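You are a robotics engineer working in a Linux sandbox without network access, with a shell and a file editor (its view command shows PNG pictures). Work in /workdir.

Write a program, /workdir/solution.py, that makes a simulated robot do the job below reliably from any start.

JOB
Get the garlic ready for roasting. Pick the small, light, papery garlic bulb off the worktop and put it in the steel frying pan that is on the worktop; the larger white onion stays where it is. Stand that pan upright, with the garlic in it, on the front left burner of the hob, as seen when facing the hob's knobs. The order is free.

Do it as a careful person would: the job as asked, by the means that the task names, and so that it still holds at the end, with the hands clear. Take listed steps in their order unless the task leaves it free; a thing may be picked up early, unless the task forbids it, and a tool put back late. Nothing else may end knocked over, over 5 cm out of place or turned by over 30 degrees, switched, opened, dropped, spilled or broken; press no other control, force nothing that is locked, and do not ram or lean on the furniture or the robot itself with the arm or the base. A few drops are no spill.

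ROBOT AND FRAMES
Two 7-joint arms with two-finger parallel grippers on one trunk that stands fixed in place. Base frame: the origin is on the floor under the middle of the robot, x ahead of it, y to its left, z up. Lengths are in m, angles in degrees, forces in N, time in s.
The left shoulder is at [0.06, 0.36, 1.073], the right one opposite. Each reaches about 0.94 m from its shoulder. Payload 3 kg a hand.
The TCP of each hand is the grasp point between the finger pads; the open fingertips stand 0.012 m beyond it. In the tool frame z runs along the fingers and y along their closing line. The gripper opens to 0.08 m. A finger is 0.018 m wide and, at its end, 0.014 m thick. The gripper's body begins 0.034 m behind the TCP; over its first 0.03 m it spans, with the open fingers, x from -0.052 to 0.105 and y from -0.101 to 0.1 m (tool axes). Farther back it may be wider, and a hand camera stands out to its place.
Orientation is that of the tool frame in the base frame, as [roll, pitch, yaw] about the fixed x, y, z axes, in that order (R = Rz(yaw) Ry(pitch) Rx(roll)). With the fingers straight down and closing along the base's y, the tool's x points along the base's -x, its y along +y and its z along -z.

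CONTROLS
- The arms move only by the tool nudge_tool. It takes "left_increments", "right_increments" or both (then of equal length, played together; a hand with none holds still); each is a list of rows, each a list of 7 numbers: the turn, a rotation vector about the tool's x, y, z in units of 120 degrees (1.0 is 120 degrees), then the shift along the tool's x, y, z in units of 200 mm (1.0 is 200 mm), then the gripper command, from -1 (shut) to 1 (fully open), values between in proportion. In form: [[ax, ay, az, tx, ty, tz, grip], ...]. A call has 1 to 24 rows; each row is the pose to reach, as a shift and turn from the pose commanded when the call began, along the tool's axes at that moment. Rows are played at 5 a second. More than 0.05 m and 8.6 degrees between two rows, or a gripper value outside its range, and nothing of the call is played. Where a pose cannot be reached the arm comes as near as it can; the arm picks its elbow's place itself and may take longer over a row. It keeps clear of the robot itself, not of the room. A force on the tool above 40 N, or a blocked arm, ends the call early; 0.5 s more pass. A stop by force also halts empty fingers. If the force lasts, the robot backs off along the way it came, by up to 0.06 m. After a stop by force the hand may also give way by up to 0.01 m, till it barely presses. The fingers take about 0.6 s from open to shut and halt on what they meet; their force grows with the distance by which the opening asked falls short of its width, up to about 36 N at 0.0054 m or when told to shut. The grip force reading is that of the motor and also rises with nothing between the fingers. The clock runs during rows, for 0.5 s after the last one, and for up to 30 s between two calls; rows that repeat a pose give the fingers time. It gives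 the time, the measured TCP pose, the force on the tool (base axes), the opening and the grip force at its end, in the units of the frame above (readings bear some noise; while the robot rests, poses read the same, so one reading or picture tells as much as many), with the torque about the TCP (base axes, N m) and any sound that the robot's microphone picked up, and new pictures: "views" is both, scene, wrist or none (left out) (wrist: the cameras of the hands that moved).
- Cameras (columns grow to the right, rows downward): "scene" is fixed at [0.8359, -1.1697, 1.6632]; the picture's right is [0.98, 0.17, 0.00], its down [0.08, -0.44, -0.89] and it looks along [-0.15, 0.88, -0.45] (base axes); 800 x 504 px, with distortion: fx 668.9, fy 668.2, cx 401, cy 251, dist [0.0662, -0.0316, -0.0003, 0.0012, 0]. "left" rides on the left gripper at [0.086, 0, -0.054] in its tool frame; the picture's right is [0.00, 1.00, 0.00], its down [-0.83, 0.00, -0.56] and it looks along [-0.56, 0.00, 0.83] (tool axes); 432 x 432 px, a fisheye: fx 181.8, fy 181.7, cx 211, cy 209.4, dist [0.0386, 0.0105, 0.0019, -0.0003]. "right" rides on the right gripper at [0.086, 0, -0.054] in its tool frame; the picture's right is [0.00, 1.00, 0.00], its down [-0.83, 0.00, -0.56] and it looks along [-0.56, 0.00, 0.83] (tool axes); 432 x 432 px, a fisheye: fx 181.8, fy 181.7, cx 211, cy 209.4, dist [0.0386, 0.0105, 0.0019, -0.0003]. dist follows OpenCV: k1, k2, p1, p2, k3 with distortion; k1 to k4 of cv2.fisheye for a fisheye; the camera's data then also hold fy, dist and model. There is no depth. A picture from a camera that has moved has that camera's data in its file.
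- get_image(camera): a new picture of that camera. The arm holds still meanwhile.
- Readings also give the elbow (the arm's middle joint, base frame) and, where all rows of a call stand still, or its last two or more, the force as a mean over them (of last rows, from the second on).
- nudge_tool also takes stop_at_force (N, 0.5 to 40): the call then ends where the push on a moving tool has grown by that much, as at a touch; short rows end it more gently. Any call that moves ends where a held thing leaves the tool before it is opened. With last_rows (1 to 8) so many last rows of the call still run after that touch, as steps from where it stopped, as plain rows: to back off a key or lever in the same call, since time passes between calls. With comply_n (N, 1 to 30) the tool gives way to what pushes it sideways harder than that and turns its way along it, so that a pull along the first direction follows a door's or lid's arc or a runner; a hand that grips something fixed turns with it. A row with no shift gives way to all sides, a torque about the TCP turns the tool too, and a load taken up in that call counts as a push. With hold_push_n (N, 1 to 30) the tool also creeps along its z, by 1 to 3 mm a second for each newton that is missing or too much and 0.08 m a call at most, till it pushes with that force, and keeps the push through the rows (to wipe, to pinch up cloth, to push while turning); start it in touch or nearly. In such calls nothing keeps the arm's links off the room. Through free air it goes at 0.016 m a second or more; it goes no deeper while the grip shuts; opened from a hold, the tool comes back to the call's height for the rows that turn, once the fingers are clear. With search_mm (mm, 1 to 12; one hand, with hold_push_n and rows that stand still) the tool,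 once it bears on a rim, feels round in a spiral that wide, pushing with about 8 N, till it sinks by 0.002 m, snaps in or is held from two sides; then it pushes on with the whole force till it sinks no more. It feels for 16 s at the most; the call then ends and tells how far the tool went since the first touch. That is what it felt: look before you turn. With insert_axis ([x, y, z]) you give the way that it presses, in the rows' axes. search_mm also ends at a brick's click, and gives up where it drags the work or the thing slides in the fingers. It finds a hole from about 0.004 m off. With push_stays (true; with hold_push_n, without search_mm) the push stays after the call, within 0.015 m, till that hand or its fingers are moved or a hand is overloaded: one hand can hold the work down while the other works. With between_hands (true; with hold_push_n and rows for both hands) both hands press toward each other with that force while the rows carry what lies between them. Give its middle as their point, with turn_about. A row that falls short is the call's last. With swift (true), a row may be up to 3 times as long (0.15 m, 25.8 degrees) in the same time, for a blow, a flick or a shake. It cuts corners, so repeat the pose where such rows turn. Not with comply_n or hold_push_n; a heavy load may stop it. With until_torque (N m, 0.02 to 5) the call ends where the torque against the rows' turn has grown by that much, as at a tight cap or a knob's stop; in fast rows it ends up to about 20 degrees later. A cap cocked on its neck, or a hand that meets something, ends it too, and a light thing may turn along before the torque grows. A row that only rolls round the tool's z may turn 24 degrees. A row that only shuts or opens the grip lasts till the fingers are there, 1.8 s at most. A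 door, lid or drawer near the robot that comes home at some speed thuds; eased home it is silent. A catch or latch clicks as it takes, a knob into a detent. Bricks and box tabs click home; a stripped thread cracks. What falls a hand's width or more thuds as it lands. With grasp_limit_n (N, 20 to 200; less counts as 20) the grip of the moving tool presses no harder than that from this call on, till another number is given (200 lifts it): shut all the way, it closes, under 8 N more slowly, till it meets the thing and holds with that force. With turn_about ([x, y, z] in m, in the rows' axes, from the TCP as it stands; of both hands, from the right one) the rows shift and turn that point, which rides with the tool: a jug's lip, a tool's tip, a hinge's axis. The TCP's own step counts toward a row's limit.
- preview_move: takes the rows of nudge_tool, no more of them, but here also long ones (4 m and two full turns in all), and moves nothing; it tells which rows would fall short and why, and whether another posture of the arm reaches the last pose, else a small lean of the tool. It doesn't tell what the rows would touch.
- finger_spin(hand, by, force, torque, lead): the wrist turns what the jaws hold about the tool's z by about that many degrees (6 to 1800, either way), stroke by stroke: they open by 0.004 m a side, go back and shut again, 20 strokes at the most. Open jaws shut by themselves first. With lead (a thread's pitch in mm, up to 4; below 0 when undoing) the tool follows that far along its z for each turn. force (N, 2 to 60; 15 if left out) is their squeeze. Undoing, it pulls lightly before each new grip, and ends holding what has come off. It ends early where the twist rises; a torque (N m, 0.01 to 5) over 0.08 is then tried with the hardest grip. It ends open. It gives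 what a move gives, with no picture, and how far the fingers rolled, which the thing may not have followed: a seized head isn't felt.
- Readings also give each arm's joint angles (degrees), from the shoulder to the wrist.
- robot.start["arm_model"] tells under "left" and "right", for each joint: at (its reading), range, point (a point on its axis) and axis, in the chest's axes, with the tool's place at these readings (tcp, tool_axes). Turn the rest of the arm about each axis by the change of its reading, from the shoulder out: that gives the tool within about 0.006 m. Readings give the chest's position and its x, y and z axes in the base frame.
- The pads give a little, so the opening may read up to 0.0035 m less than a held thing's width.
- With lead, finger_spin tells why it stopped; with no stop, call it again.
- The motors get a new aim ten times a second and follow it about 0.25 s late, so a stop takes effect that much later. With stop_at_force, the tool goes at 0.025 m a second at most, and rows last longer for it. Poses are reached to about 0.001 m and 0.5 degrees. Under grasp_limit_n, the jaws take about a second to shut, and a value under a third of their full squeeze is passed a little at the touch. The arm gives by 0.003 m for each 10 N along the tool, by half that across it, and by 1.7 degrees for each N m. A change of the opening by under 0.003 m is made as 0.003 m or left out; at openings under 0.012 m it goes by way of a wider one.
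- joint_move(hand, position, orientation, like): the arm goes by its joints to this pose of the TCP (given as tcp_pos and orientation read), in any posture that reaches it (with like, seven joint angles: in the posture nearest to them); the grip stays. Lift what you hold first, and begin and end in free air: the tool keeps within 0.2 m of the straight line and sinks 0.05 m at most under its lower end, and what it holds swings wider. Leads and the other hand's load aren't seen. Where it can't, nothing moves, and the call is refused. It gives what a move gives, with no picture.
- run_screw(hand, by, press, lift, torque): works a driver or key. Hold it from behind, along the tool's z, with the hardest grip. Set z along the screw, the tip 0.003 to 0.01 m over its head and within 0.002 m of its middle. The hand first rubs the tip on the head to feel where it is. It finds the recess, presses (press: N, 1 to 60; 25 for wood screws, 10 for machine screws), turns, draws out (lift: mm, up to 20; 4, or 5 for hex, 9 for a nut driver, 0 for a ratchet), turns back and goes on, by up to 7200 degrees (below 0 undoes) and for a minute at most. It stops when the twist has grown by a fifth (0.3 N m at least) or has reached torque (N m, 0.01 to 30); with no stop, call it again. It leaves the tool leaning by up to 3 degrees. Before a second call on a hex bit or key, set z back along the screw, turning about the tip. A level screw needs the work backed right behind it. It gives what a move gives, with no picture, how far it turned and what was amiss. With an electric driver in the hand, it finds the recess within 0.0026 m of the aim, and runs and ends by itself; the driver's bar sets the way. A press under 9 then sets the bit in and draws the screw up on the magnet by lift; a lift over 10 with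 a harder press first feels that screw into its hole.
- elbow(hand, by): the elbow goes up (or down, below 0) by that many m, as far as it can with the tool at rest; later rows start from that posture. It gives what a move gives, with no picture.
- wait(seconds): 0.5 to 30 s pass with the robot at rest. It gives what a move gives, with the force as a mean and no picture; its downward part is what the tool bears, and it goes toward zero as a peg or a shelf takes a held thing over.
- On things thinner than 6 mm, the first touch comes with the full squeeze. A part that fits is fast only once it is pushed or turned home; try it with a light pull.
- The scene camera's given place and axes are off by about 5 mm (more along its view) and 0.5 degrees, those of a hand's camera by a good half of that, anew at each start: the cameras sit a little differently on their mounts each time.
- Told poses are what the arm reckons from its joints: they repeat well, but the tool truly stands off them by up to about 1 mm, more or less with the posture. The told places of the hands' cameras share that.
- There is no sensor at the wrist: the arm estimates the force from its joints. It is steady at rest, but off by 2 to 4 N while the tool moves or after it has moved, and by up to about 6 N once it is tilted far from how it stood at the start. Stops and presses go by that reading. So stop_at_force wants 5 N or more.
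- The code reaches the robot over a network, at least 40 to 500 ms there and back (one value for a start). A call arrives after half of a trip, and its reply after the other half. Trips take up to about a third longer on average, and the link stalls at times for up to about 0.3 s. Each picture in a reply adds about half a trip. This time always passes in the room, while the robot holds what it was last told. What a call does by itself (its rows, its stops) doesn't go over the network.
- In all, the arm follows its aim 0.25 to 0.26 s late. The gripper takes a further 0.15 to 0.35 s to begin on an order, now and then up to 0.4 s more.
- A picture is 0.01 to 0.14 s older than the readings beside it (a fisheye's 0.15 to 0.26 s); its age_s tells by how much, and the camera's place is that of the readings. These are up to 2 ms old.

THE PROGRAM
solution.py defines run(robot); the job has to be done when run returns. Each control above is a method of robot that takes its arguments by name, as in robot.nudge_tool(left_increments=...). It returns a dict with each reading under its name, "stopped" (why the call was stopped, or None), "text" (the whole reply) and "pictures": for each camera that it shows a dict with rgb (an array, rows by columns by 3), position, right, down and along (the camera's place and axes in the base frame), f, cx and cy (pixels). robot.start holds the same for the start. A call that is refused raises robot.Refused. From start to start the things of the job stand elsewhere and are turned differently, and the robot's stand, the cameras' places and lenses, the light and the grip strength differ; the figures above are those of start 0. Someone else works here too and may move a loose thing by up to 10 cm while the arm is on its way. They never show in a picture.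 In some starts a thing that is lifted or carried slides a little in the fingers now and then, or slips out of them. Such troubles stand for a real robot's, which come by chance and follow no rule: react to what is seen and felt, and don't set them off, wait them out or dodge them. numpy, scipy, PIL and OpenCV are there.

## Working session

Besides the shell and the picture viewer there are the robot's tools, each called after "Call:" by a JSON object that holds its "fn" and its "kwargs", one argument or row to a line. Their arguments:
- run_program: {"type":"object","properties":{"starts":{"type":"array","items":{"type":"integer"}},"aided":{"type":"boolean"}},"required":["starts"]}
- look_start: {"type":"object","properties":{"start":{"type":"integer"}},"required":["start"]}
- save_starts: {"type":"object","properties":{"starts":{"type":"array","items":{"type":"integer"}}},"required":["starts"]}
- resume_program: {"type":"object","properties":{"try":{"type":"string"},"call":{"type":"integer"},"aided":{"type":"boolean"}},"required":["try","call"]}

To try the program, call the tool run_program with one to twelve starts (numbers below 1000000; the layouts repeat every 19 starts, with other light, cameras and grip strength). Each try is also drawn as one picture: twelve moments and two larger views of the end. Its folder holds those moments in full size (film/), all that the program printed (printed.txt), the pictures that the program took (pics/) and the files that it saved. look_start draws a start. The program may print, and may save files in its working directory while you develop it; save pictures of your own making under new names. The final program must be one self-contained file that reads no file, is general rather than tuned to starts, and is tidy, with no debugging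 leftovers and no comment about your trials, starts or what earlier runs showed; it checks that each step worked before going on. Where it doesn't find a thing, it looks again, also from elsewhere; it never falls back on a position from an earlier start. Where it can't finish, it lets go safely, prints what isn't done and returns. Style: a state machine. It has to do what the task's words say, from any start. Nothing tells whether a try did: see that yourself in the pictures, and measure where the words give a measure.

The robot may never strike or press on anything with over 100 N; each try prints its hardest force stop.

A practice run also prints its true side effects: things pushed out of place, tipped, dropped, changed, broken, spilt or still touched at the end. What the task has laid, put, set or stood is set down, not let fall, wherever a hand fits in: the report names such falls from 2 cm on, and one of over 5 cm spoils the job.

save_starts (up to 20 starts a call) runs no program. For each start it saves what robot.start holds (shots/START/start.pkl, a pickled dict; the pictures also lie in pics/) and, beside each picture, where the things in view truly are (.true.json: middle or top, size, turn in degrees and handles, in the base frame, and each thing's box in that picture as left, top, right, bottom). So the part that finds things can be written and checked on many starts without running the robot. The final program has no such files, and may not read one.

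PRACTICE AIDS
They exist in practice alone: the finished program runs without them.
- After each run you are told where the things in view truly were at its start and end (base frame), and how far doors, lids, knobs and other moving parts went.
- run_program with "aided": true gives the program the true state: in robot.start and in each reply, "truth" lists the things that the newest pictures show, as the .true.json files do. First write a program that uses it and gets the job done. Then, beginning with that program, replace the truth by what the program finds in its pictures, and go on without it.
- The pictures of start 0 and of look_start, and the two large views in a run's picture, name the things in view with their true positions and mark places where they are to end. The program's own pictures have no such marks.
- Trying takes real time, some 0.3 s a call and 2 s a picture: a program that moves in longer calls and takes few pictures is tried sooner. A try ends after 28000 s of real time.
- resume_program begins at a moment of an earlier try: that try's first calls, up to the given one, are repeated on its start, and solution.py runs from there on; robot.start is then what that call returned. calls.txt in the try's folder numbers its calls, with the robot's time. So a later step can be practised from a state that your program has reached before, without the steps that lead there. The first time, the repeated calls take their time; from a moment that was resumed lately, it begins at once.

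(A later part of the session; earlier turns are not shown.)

View /tmp/scene0.jpg

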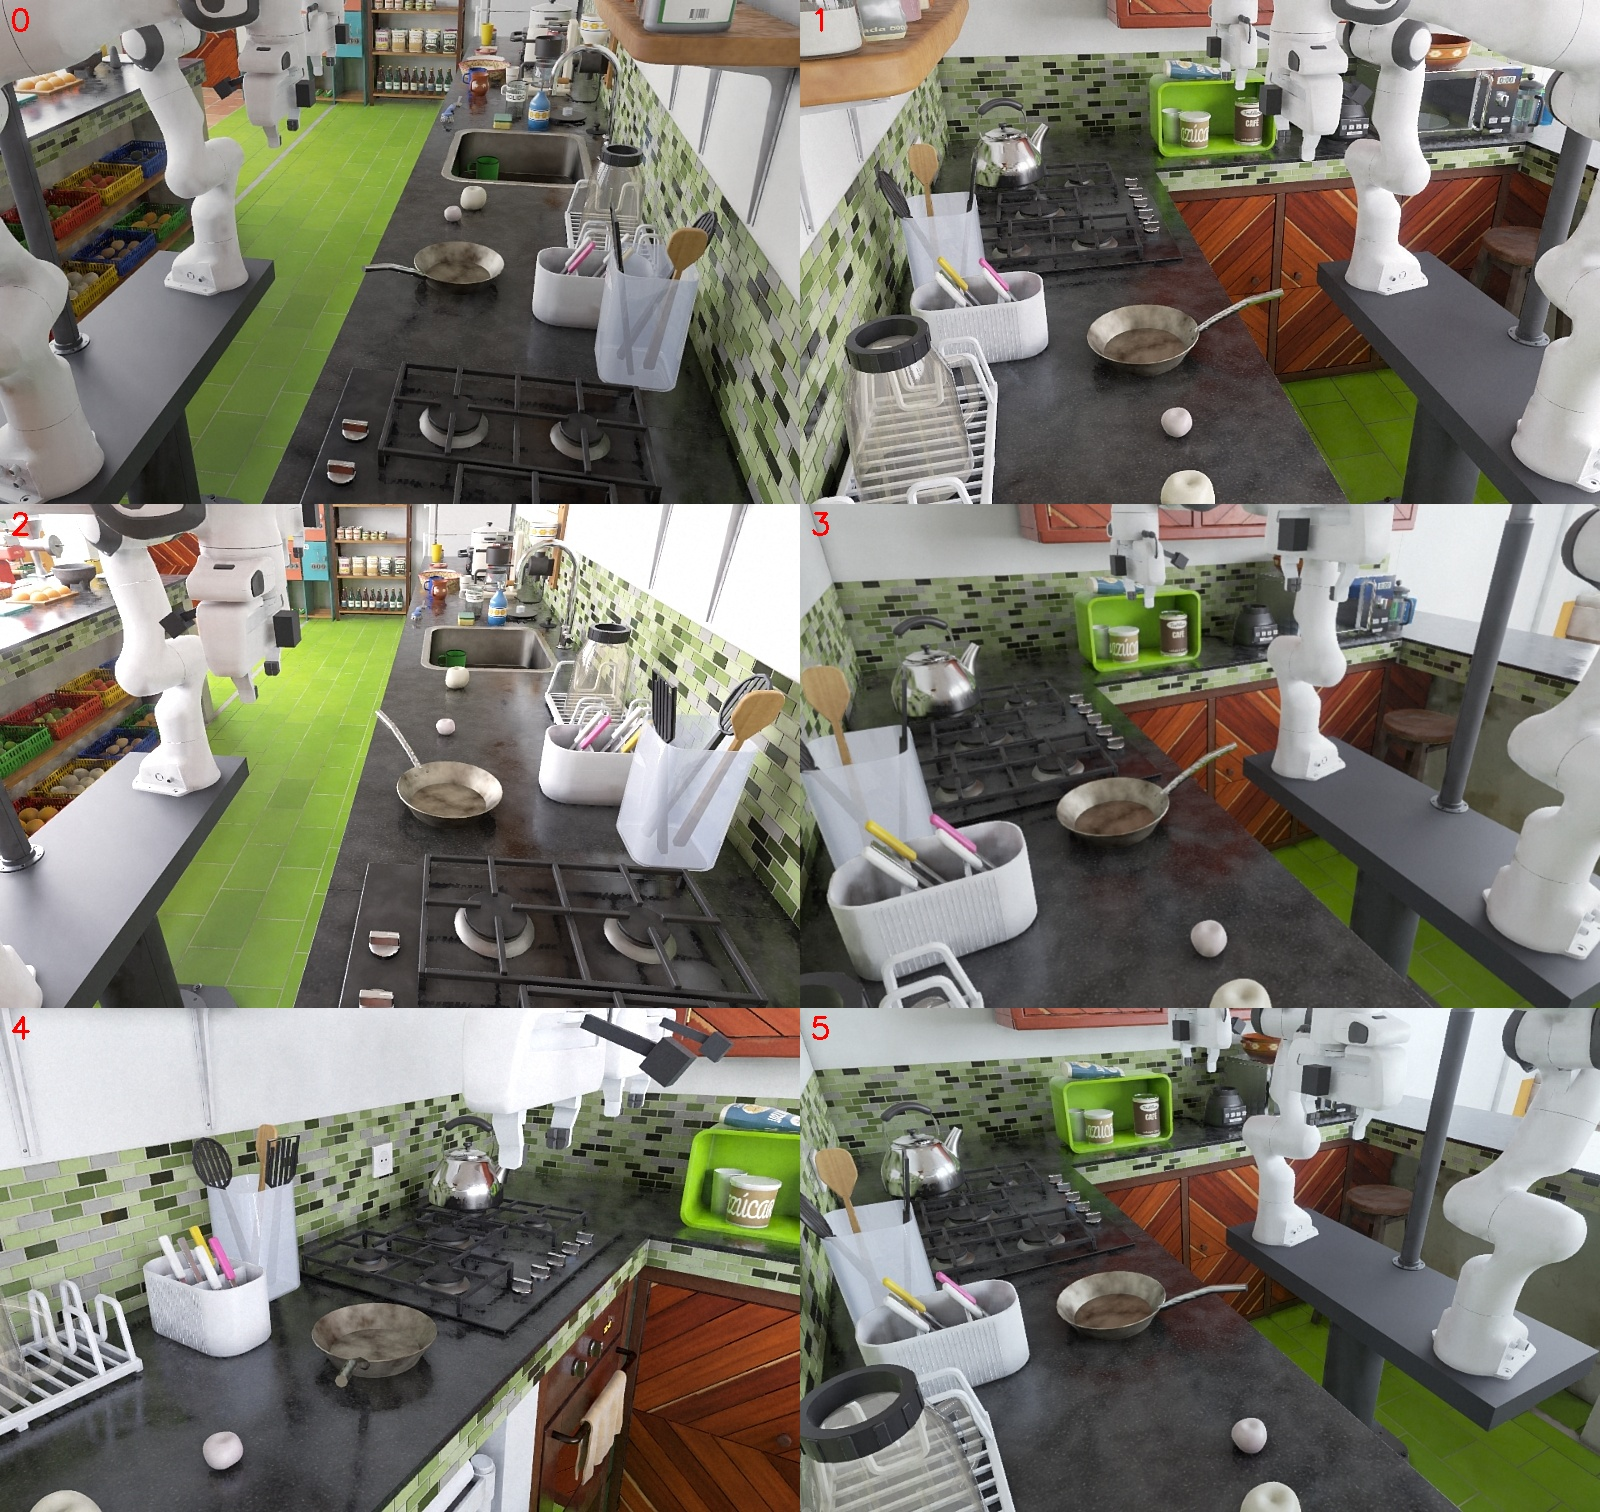

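View /tmp/scene1.jpg

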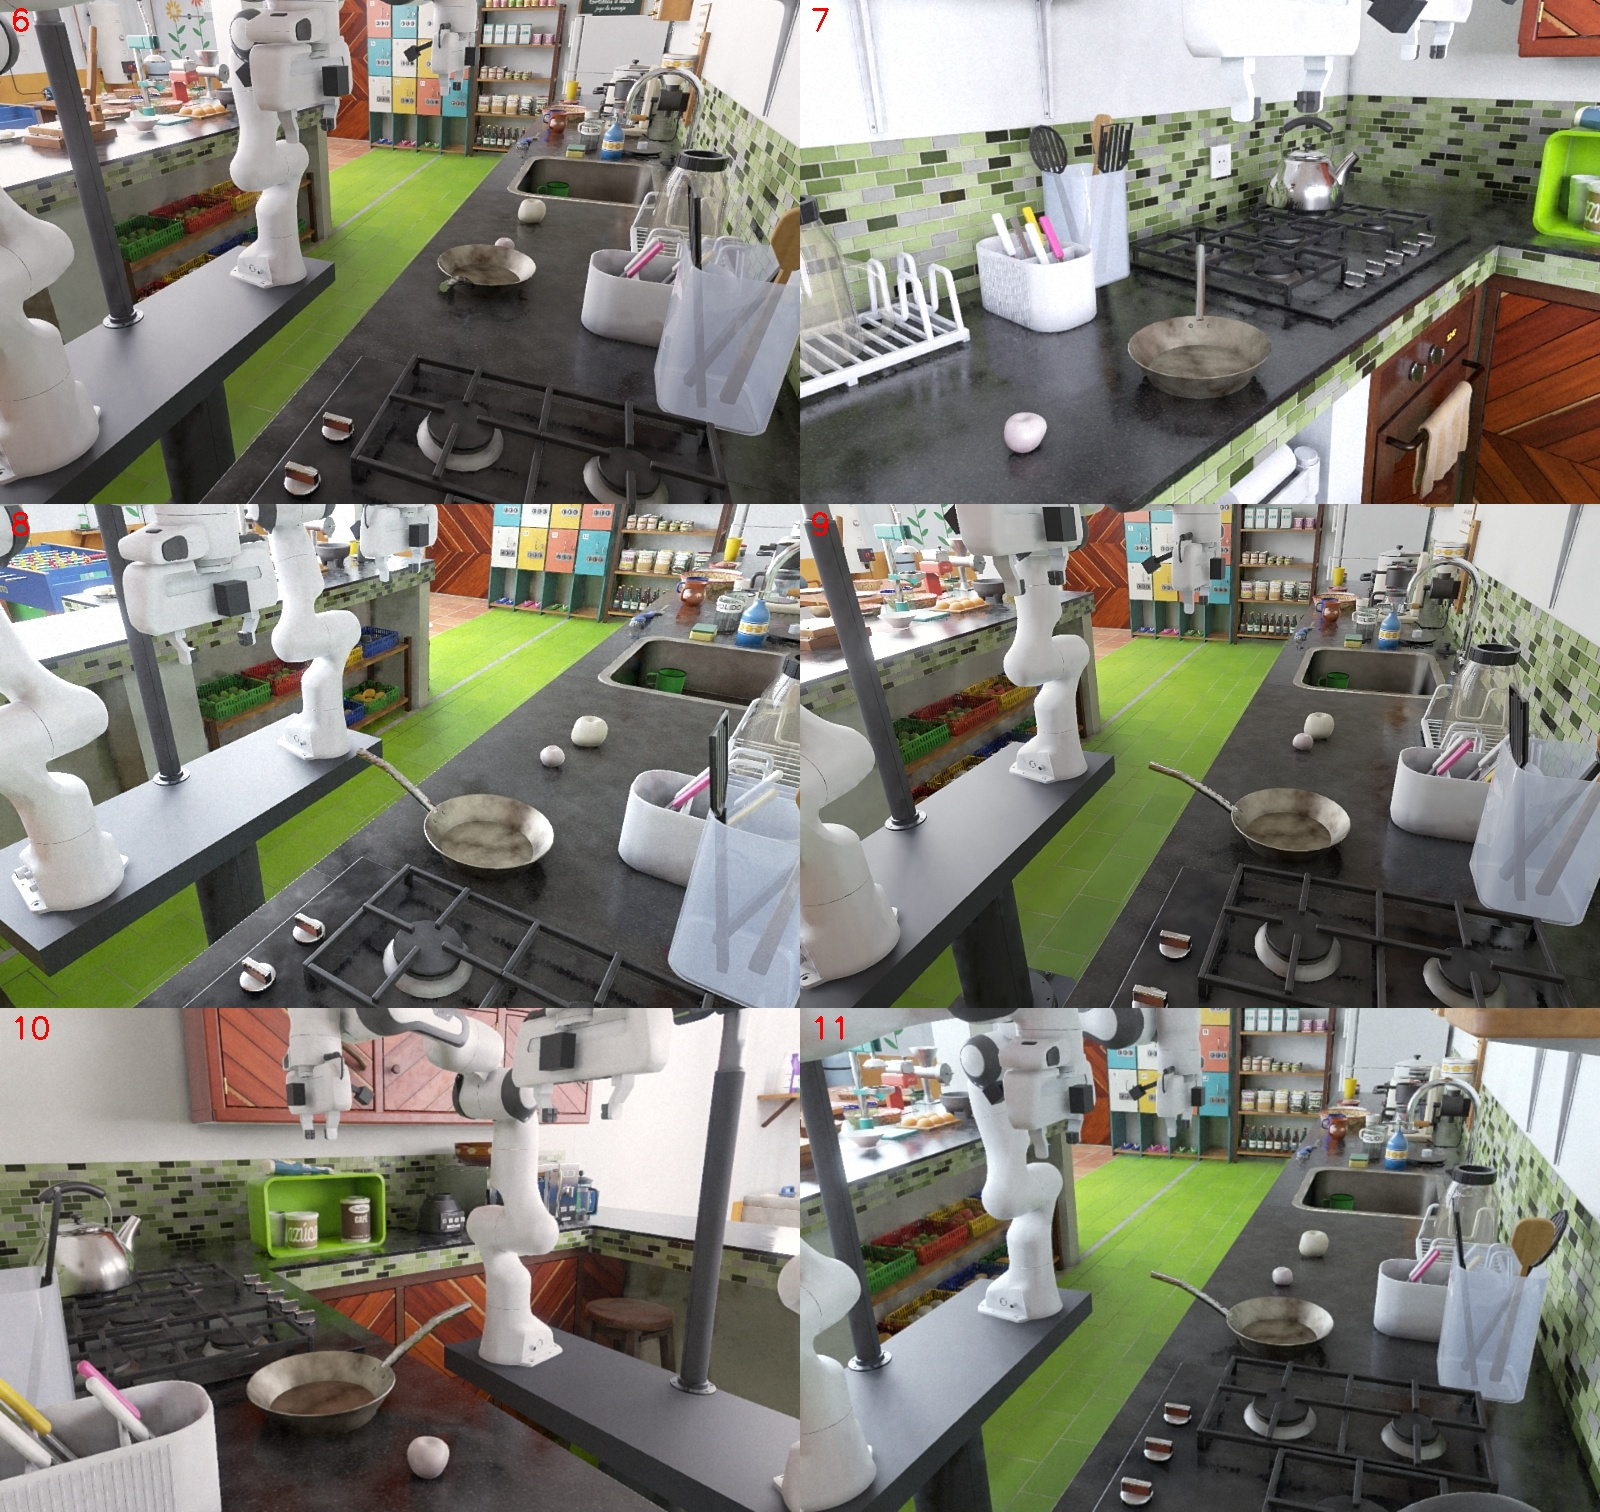

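View /tmp/scene2.jpg

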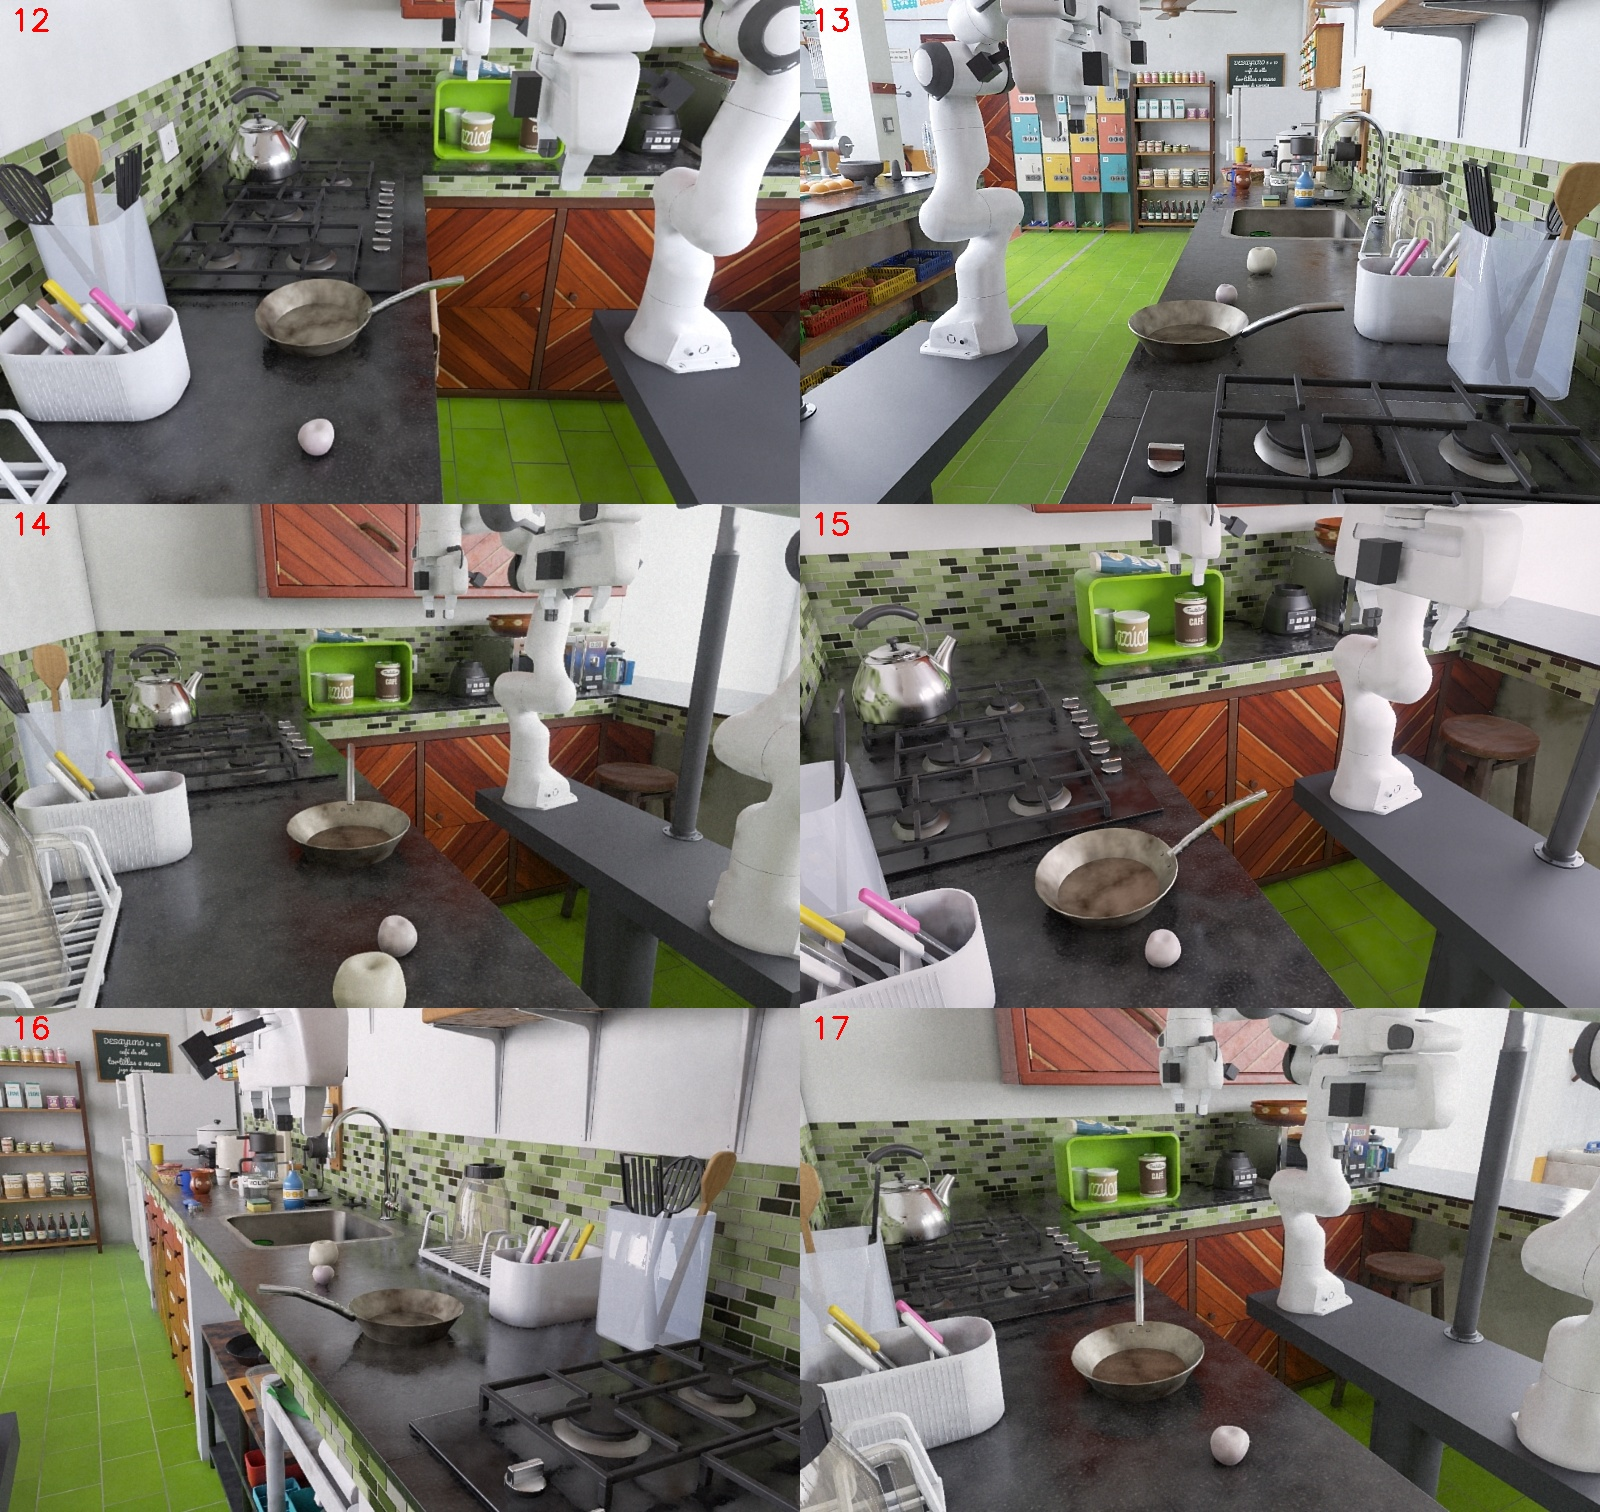

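```bash
cd /workdir; python3 - <<'E'
import cv2, numpy as np
rows=[]
for c in ['left','right']:
    rows.append(np.hstack([cv2.resize(cv2.imread(f'/workdir/shots/{s}/pics/000_{c}.png'),None,fx=1.3,fy=1.3,interpolation=cv2.INTER_CUBIC) for s in [1,10,13]]))
cv2.imwrite('/tmp/w.jpg',np.vstack(rows))
E
```

```text
(no output)
```

View /tmp/w.jpg

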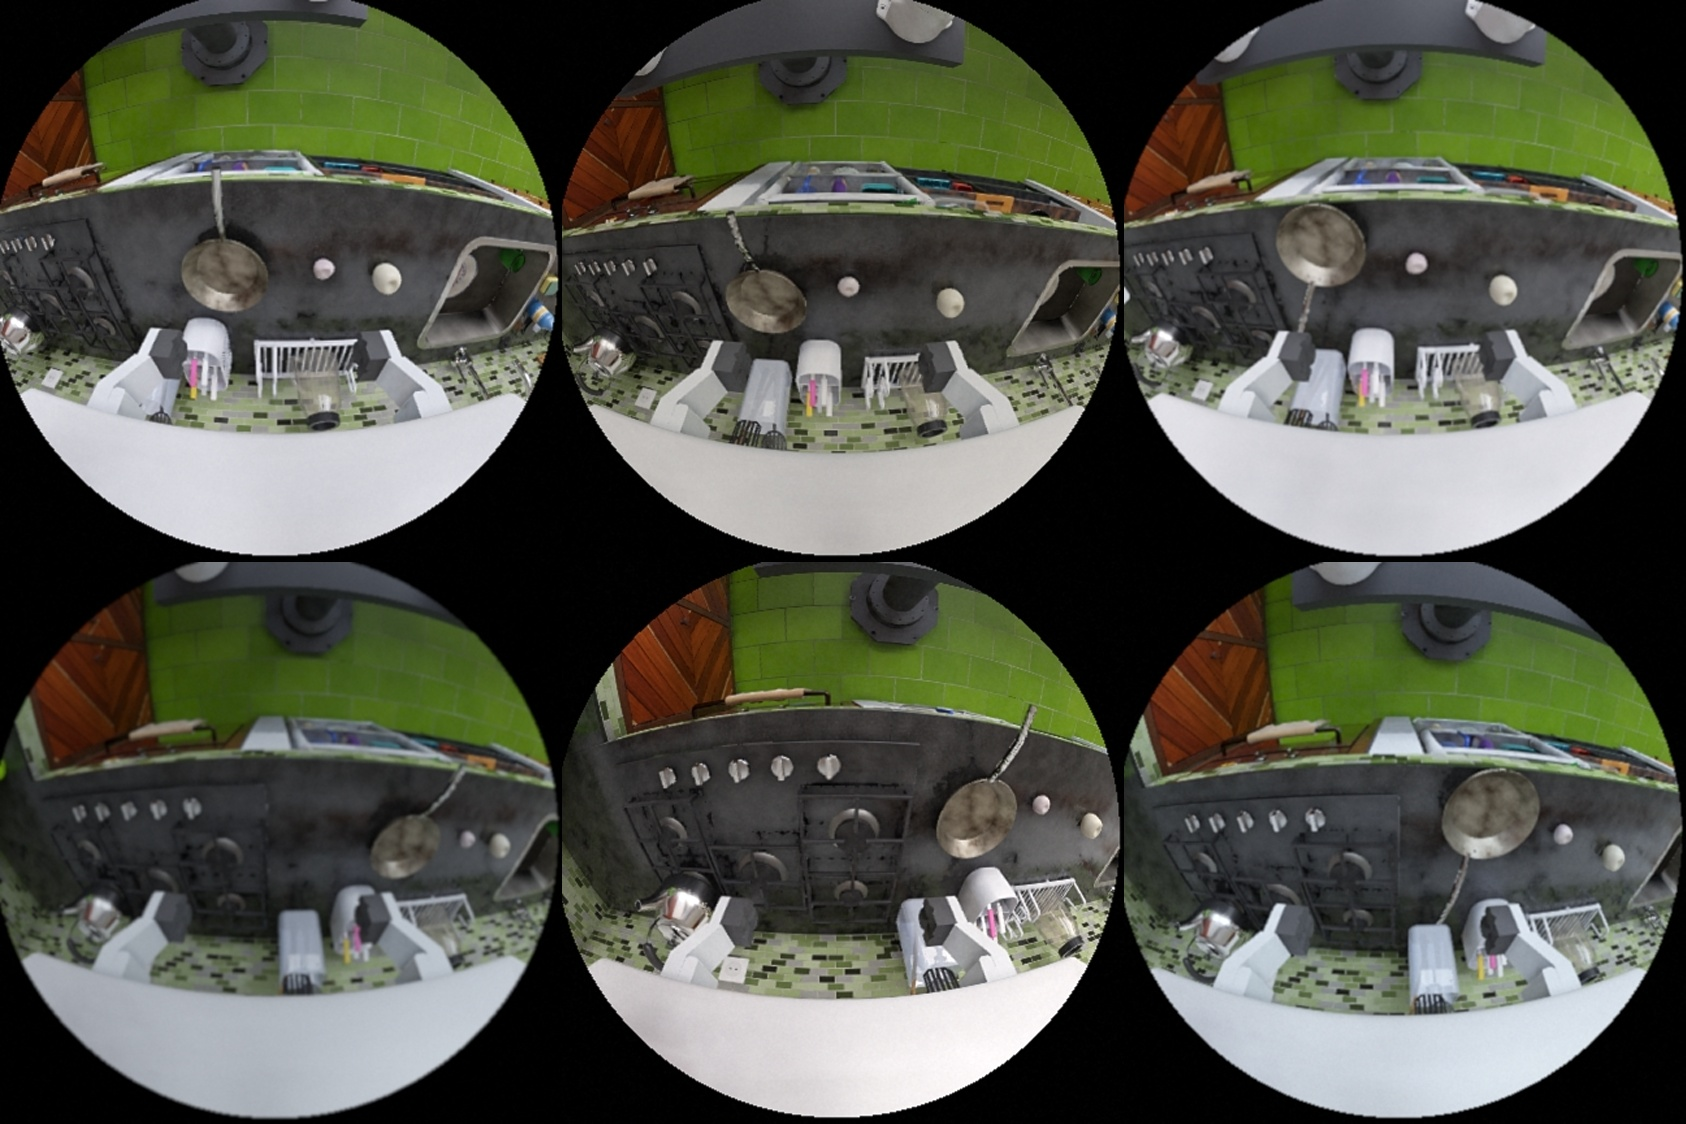

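```bash
mkdir -p /workdir/dev; cd /workdir/dev; cat > lib0.py <<'E'
import numpy as np, cv2
from scipy.spatial.transform import Rotation as Rot

def unit(v):
    v=np.asarray(v,float); return v/np.linalg.norm(v)
def rz(a): return Rot.from_euler('z',a,degrees=True).as_matrix()
DOWN=np.array([[-1,0,0],[0,1,0],[0,0,-1.]])
def down(yaw=0,lean=0):
    """fingers down, camera on the -x side turned by yaw; lean>0 points the fingers away from the camera side"""
    return rz(yaw)@Rot.from_euler('y',-lean,degrees=True).as_matrix()@DOWN

def project(pic,P):
    P=np.asarray(P,float)-pic['position']
    x,y,z=P@pic['right'],P@pic['down'],P@pic['along']
    k=pic['dist']
    if pic['model']=='fisheye':
        r=np.hypot(x,y)+1e-12; t=np.arctan2(r,z); t2=t*t
        s=t*(1+t2*(k[0]+t2*(k[1]+t2*(k[2]+t2*k[3]))))/r
        a,b=x*s,y*s
    else:
        z=np.where(z>1e-3,z,np.nan)
        x,y=x/z,y/z; r2=x*x+y*y; s=1+r2*(k[0]+r2*(k[1]+r2*k[4]))
        a=x*s+2*k[2]*x*y+k[3]*(r2+2*x*x); b=y*s+k[2]*(r2+2*y*y)+2*k[3]*x*y
    return np.stack([pic['f']*a+pic['cx'],pic['fy']*b+pic['cy']],-1)
def rays(pic,uv):
    uv=np.asarray(uv,float).reshape(-1,1,2)
    K=np.array([[pic['f'],0,pic['cx']],[0,pic['fy'],pic['cy']],[0,0,1]])
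    if pic['model']=='fisheye':
        n=cv2.fisheye.undistortPoints(uv,K,np.asarray(pic['dist'],float))[:,0]
    else: n=cv2.undistortPoints(uv,K,np.asarray(pic['dist'],float))[:,0]
    d=n[:,:1]*pic['right']+n[:,1:]*pic['down']+pic['along']
    return d/np.linalg.norm(d,axis=1,keepdims=True)
def topview(pic,z,x0,x1,y0,y1,res):
    X,Y=np.meshgrid(np.arange(x0,x1,res),np.arange(y0,y1,res),indexing='ij')
    uv=project(pic,np.stack([X,Y,np.full_like(X,z)],-1)).astype(np.float32)
    return cv2.remap(pic['rgb'],uv[...,0],uv[...,1],cv2.INTER_CUBIC)

class Bot:
    def __init__(s,robot):
        s.r=robot; s.last=robot.start; s.grip={'left':1.,'right':1.}
    def pose(s,h):
        return np.array(s.last[h+'_tcp_pos']),Rot.from_euler('xyz',s.last[h+'_orientation'],degrees=True).as_matrix()
    def call(s,name,**k):
        o=getattr(s.r,name)(**k)
        if 'left_tcp_pos' in o: s.last=o
        return o
    def show(s,h,tag=''):
        o=s.last
        print(tag,'t',o['t'],h,o[h+'_tcp_pos'],o[h+'_orientation'],'F',o[h+'_contact_force'],'M',o[h+'_moment'],'w',o[h+'_width'],o[h+'_gripper_force'],'q',o[h+'_joint angles'],o['stopped'])
    def move(s,h,p=None,R=None,grip=None,step=0.04,turn=8,hold=1,views=None,**k):
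        p0,R0=s.pose(h)
        p=p0 if p is None else np.asarray(p,float); R=R0 if R is None else R
        if grip is not None: s.grip[h]=grip
        while True:
            p0,R0=s.pose(h)
            d=R0.T@(p-p0); w=Rot.from_matrix(R0.T@R).as_rotvec(degrees=True)
            n=int(max(1,np.ceil(np.linalg.norm(d)/step),np.ceil(np.linalg.norm(w)/turn)))
            fr=[(i+1)/n for i in range(n)]+[1]*hold
            fin=len(fr)<=24
            fr=fr[:24]
            rows=[[*(w*f/120),*(d*f/0.2),s.grip[h]] for f in fr]
            kk=dict(k)
            if fin and views: kk['views']=views
            o=s.call('nudge_tool',**{h+'_increments':[[float(x) for x in r] for r in rows]},**kk)
            if fin or o['stopped']: return o
E
cat > exp1.py <<'E'
def truth(o):
    return {t['name']:t for t in o['truth']}
def run(robot):
    b=Bot(robot); T=truth(robot.start); print(T)
    g=np.array(T['garlic']['centre']); pan=T['steel frying pan']; bu=np.array(T['front left burner']['top'])
    a=np.radians(pan['yaw']); u=np.array([np.cos(a),np.sin(a),0]); c=np.array(pan['centre'])-0.078*u; c[2]=0.94
    b.move('right',bu+[-0.1,-0.1,0.28],down(),views='wrist'); b.show('right')
    b.move('right',bu+[-0.03,0,0.18],down(0,-10),views='wrist'); b.show('right')
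    b.move('right',bu+[0.0,0,0.12],down(0,0),views='wrist'); b.show('right')
    b.move('right',[0.5,-0.3,1.25],down()); 
    b.move('left',c+[0,0,0.25],down(),views='wrist'); b.show('left')
    b.move('left',c+[-0.03,0,0.17],down(),views='wrist'); b.show('left')
    b.move('left',c+[-0.06,0.12,0.17],down(-45),views='wrist'); b.show('left')
    b.move('left',c+[-0.1,0.1,0.10],down(-90),views='wrist'); b.show('left')
    b.move('left',g+[0,0,0.15],down(),views='wrist'); b.show('left')
    b.move('left',g+[0,0,0.06],down(),views='wrist'); b.show('left')
    b.move('left',g+[0,0,0.002],down(),step=0.02,views='wrist'); b.show('left')
    o=b.move('left',grip=-1,hold=4,grasp_limit_n=20,views='wrist'); b.show('left'); print(o['text'])
    b.move('left',g+[0,0,0.06],down(),step=0.02,views='wrist'); b.show('left')
    b.move('left',c+[0,0,0.08],down(-30),step=0.03,views='both'); b.show('left')
    o=b.move('left',c+[0,0,0.015],down(-30),step=0.005,stop_at_force=6,views='both'); b.show('left'); print(o['text'])
    b.move('left',grip=0.6,hold=3,views='wrist'); b.show('left')
    b.move('left',c+[0,0,0.15],down(-30),grip=1,views='wrist'); b.show('left')
    o=b.move('left',[0.5,0.3,1.25],down(),views='both'); print(truth(o))
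E
cat lib0.py exp1.py > ../solution.py
```

```text
(no output)
```

Call:
{"fn": "run_program", "kwargs": {
  "starts": [3],
  "aided": true
}}

```text
start 3: the program ran to its end; ended at 42 s after 18 calls; force stops 0; side effects: none; picture: runs/002_start3/film.png
truly, at the start (base frame, m): garlic middle [0.717, 0.313, 0.959], turned -126.0 degrees; steel frying pan middle [0.654, -0.02, 0.996], turned 180.0 degrees; front left burner top [0.775, -0.26, 0.99], turned 180.0 degrees; front left burner knob middle [0.63, -0.31, 0.96], turned to 0.0 degrees (shut 0.0, open 160.0); back left burner knob middle [0.63, -0.395, 0.96], turned to 0.0 degrees (shut 0.0, open 160.0); middle burner knob middle [0.63, -0.48, 0.96], turned to 0.0 degrees (shut 0.0, open 160.0); front right burner knob middle [0.63, -0.565, 0.96], turned to 0.0 degrees (shut 0.0, open 160.0); left hob grate middle [0.867, -0.263, 0.97], turned -90.0 degrees
truly, at the end (base frame, m): garlic middle [0.733, -0.021, 0.966], turned -156.0 degrees; steel frying pan middle [0.654, -0.02, 0.996], turned 180.0 degrees; front left burner top [0.775, -0.26, 0.99], turned 180.0 degrees; front left burner knob middle [0.63, -0.31, 0.96], turned to 0.0 degrees (shut 0.0, open 160.0); back left burner knob middle [0.63, -0.395, 0.96], turned to 0.0 degrees (shut 0.0, open 160.0); middle burner knob middle [0.63, -0.48, 0.96], turned to 0.0 degrees (shut 0.0, open 160.0); onion middle [0.74, 0.43, 0.97], turned 180.0 degrees; front right burner knob middle [0.63, -0.565, 0.96], turned to 0.0 degrees (shut 0.0, open 160.0)
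truly, parts that move: front left burner knob turns from 0 (shut) to 160 (open) degrees: 0 at the start, 0 to 0 on the way, 0 at the end; back left burner knob turns from 0 (shut) to 160 (open) degrees: 0 at the start, 0 to 0 on the way, 0 at the end; middle burner knob turns from 0 (shut) to 160 (open) degrees: 0 at the start, 0 to 0 on the way, 0 at the end; front right burner knob turns from 0 (shut) to 160 (open) degrees: 0 at the start, 0 to 0 on the way, 0 at the end; back right burner knob turns from 0 (shut) to 160 (open) degrees: 0 at the start, 0 to 0 on the way, 0 at the end
231, 1.215]
right_tcp_pos: [0.4996, -0.2999, 1.2495]
right_orientation: [179.9, 0.1, -179.9]
right_contact_force: [0.0, 1.0, -1.1]
right_moment: [0.05, -0.05, -0.14]
right_width: 0.08
right_gripper_force: 0.0
right_joint angles: [5.3, -20.5, 2.0, 114.0, 0.7, 86.3, 7.0]
right_elbow: [0.0271, -0.3599, 1.3981]
left joints allow a turn about the tool's z of: [220.0, -120.0]
chest position: [-0.0001, 0.0, 1.0729]
chest axes: [[1.0, 0.0, 0.0], [0.0, 1.0, 0.0], [0.0, 0.0, 1.0]]
stopped in row 13 (left hand): the force on the tool changed by as much as was asked; the commanded pose now lies on the row's line, as far along as the tool got
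 t 36.1 left [0.7326, -0.0208, 0.9681] [-179.9, 0.3, 149.6] F [0.8, 0.5, 0.3] M [0.04, -0.07, 0.13] w 0.0637 0.1 q [22.9, 49.9, 11.3, 58.8, -9.0, 71.9, 2.7] None
 t 38.0 left [0.7304, -0.0197, 1.0891] [179.8, -0.3, 150.1] F [0.4, -0.2, 0.1] M [0.24, -0.27, 0.05] w 0.0797 0.1 q [27.1, 56.6, 8.4, 28.1, -7.2, 95.8, 1.1] None
{'garlic': {'name': 'garlic', 'centre': [0.733, -0.021, 0.966], 'size': [0.047, 0.045, 0.037], 'yaw': -156.0, 'tilt': 0, 'foot_top_z': [0.947, 0.984]}, 'steel frying pan': {'name': 'steel frying pan', 'centre': [0.654, -0.02, 0.996], 'size': [0.348, 0.186, 0.111], 'yaw': 180.0, 'tilt': 0, 'foot_top_z': [0.94, 1.051]}, 'front left burner': {'name': 'front left burner', 'top': [0.775, -0.26, 0.99], 'size': [0.16, 0.16], 'yaw': 180.0}, 'front left burner knob': {'name': 'front left burner knob', 'centre': [0.63, -0.31, 0.96], 'handles': [[0.63, -0.31, 0.968]], 'moves': 'turns', 'axis': [0.0, 0.0, -1.0], 'pivot': [0.63, -0.31, 0.95], 'now': 0.0, 'shut_open': [0.0, 160.0]}, 'back left burner knob': {'name': 'back left burner knob', 'centre': [0.63, -0.395, 0.96], 'handles': [[0.63, -0.395, 0.968]], 'moves': 'turns', 'axis': [0.0, 0.0, -1.0], 'pivot': [0.63, -0.395, 0.95], 'now': 0.0, 'shut_open': [0.0, 160.0]}, 'middle burner knob': {'name': 'middle burner knob', 'centre': [0.63, -0.48, 0.96], 'handles': [[0.63, -0.48, 0.968]], 'moves': 'turns', 'axis': [0.0, 0.0, -1.0], 'pivot': [0.63, -0.48, 0.95], 'now': 0.0, 'shut_open': [0.0, 160.0]}, 'onion': {'name': 'onion', 'centre': [0.74, 0.43, 0.97], 'size': [0.07, 0.066, 0.06], 'yaw': 180.0, 'tilt': 0, 'foot_top_z': [0.94, 1.0]}, 'front right burner knob': {'name': 'front right burner knob', 'centre': [0.63, -0.565, 0.96], 'handles': [[0.63, -0.565, 0.968]], 'moves': 'turns', 'axis': [0.0, 0.0, -1.0], 'pivot': [0.63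, -0.565, 0.95], 'now': 0.0, 'shut_open': [0.0, 160.0]}}
```

```bash
cd /workdir/runs/002_start3; ls . pics film | tr '\n' ' '; cat calls.txt | cut -c1-200; grep -E '^ t ' printed.txt | cut -c1-230; cd /workdir; python3 - <<'E'
import cv2, numpy as np, glob
fs=[f for f in sorted(glob.glob('/workdir/runs/002_start3/pics/*.png')) if 'scene' not in f and '000_' not in f]
print(fs)
ims=[cv2.imread(f) for f in fs][:16]
for im,f in zip(ims,fs): cv2.putText(im,f.split('/')[-1][:-4],(5,425),0,0.6,(0,0,255),2)
while len(ims)%4: ims.append(np.zeros_like(ims[0]))
cv2.imwrite('/tmp/w.jpg',np.vstack([np.hstack(ims[i:i+4]) for i in range(0,len(ims),4)]))
E
```

```text
.: calls.txt film film.png pics printed.txt solution.py  film: 00_0s.png 01_8s.png 02_8s.png 03_14s.png 04_19s.png 05_26s.png 06_26s.png 07_31s.png 08_34s.png 09_42s.png 10_42s.png 11_42s.png  pics: 000_left.json 000_left.png 000_right.json 000_right.png 000_scene.json 000_scene.png 001_right.json 001_right.png 002_right.json 002_right.png 003_right.json 003_right.png 006_left.json 006_left.png 007_left.json 007_left.png 008_left.json 008_left.png 010_left.json 010_left.png 011_left.json 011_left.png 013_left.json 013_left.png 014_left.json 014_left.png 015_left.json 015_left.png 017_left.json 017_left.png 018_left.json 018_left.png 018_scene.json 018_scene.png 019_left.json 019_left.png 019_scene.json 019_scene.png 020_left.json 020_left.png 021_left.json 021_left.png 022_left.json 022_left.png 022_scene.json 022_scene.png 1 1.8 s nudge_tool
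2 3.6 s nudge_tool
3 4.9 s nudge_tool
4 7.6 s nudge_tool
5 10.2 s nudge_tool
6 11.9 s nudge_tool
7 14.0 s nudge_tool
8 16.2 s nudge_tool
9 19.5 s nudge_tool
10 21.0 s nudge_tool
11 22.6 s nudge_tool
12 25.9 s nudge_tool
13 27.4 s nudge_tool
14 30.7 s nudge_tool
15 34.2 s nudge_tool
16 36.1 s nudge_tool
17 38.0 s nudge_tool
18 41.6 s nudge_tool
 t 1.8 right [0.6746, -0.3595, 1.2698] [-179.9, 0.1, 179.9] F [-0.6, 3.1, -1.5] M [-0.27, -0.05, -0.18] w 0.08 0.0 q [0.0, 12.8, 0.1, 72.4, -0.1, 94.7, 0.2] None
 t 3.6 right [0.7446, -0.2599, 1.1708] [179.9, -10.3, -179.9] F [-0.8, 2.9, 0.8] M [-0.18, -0.06, -0.04] w 0.08 0.1 q [6.6, 42.9, 2.7, 38.2, -0.2, 109.1, 8.7] None
 t 4.9 right [0.776, -0.2597, 1.1097] [-180.0, 0.1, -179.9] F [0.7, 0.2, 0.0] M [0.04, 0.04, -0.11] w 0.08 0.0 q [6.5, 33.3, 2.3, 65.2, -1.2, 81.4, 8.4] None
 t 10.2 left [0.686, 0.0177, 1.2216] [-180.0, 0.0, 179.9] F [-0.2, 0.4, -1.3] M [0.08, -0.12, 0.08] w 0.08 0.1 q [25.3, 47.0, 11.6, 24.9, -8.9, 108.4, 30.4] None
 t 11.9 left [0.7022, -0.0202, 1.1097] [-180.0, 0.0, -180.0] F [0.3, 0.7, -1.1] M [-0.09, 0.05, 0.12] w 0.08 0.1 q [26.0, 41.4, 8.5, 52.0, -5.7, 86.9, 32.7] None
 t 14.0 left [0.6714, 0.1006, 1.1099] [179.8, 0.0, 134.9] F [1.2, 0.0, -1.1] M [-0.02, -0.02, -0.01] w 0.08 0.1 q [11.7, 20.1, 13.7, 86.2, -5.0, 74.1, -19.2] None
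 t 16.2 left [0.6323, 0.0795, 1.0401] [-179.9, 0.0, 90.1] F [0.7, 0.2, 0.3] M [-0.02, -0.15, 0.08] w 0.08 0.1 q [8.5, 17.9, 19.7, 100.4, -6.7, 63.0, -59.6] None
 t 19.5 left [0.7167, 0.314, 1.1086] [-179.8, 0.0, -179.9] F [0.5, 0.4, -0.7] M [-0.05, -0.14, 0.06] w 0.08 0.0 q [1.7, 18.6, 2.7, 88.1, -0.7, 73.3, 4.5] None
 t 21.0 left [0.7172, 0.3124, 1.0187] [-179.8, 0.0, 179.9] F [0.7, 1.0, -0.2] M [-0.13, -0.15, 0.08] w 0.08 0.1 q [1.8, 21.7, 2.6, 96.7, -0.9, 61.5, 4.6] None
 t 22.6 left [0.7171, 0.3131, 0.9612] [179.7, 0.2, 179.9] F [0.4, -0.4, -1.2] M [-0.08, 0.06, 0.09] w 0.08 0.1 q [2.1, 25.3, 2.3, 100.2, -1.6, 54.4, 5.1] None
 t 25.9 left [0.717, 0.3131, 0.961] [179.7, 0.2, 179.9] F [0.2, -0.4, -1.1] M [-0.08, 0.04, 0.08] w 0.0458 17.9 q [2.1, 25.3, 2.4, 100.2, -1.6, 54.4, 5.1] None
 t 27.4 left [0.7172, 0.3131, 1.0193] [179.9, -0.3, 179.9] F [0.5, -0.6, -1.8] M [-0.03, 0.11, 0.1] w 0.0458 18.2 q [1.9, 22.0, 2.5, 96.2, -1.1, 62.2, 4.7] None
 t 30.7 left [0.7334, -0.0195, 1.0205] [-179.9, 0.2, 150.6] F [0.8, -0.3, -1.3] M [0.02, 0.13, 0.23] w 0.0458 18.1 q [23.3, 49.0, 11.5, 52.6, -8.6, 78.9, 3.1] None
 t 34.2 left [0.7332, -0.0198, 0.9679] [-179.9, 0.3, 150.1] F [0.3, -0.2, 1.3] M [0.03, -0.24, 0.13] w 0.0458 18.2 q [22.9, 49.9, 11.3, 58.8, -8.9, 71.9, 3.1] stopped in row 13 (left hand): the force on the tool changed by as much
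 t 36.1 left [0.7326, -0.0208, 0.9681] [-179.9, 0.3, 149.6] F [0.8, 0.5, 0.3] M [0.04, -0.07, 0.13] w 0.0637 0.1 q [22.9, 49.9, 11.3, 58.8, -9.0, 71.9, 2.7] None
 t 38.0 left [0.7304, -0.0197, 1.0891] [179.8, -0.3, 150.1] F [0.4, -0.2, 0.1] M [0.24, -0.27, 0.05] w 0.0797 0.1 q [27.1, 56.6, 8.4, 28.1, -7.2, 95.8, 1.1] None
['/workdir/runs/002_start3/pics/001_right.png', '/workdir/runs/002_start3/pics/002_right.png', '/workdir/runs/002_start3/pics/003_right.png', '/workdir/runs/002_start3/pics/006_left.png', '/workdir/runs/002_start3/pics/007_left.png', '/workdir/runs/002_start3/pics/008_left.png', '/workdir/runs/002_start3/pics/010_left.png', '/workdir/runs/002_start3/pics/011_left.png', '/workdir/runs/002_start3/pics/013_left.png', '/workdir/runs/002_start3/pics/014_left.png', '/workdir/runs/002_start3/pics/015_left.png', '/workdir/runs/002_start3/pics/017_left.png', '/workdir/runs/002_start3/pics/018_left.png', '/workdir/runs/002_start3/pics/019_left.png', '/workdir/runs/002_start3/pics/020_left.png', '/workdir/runs/002_start3/pics/021_left.png', '/workdir/runs/002_start3/pics/022_left.png']
```

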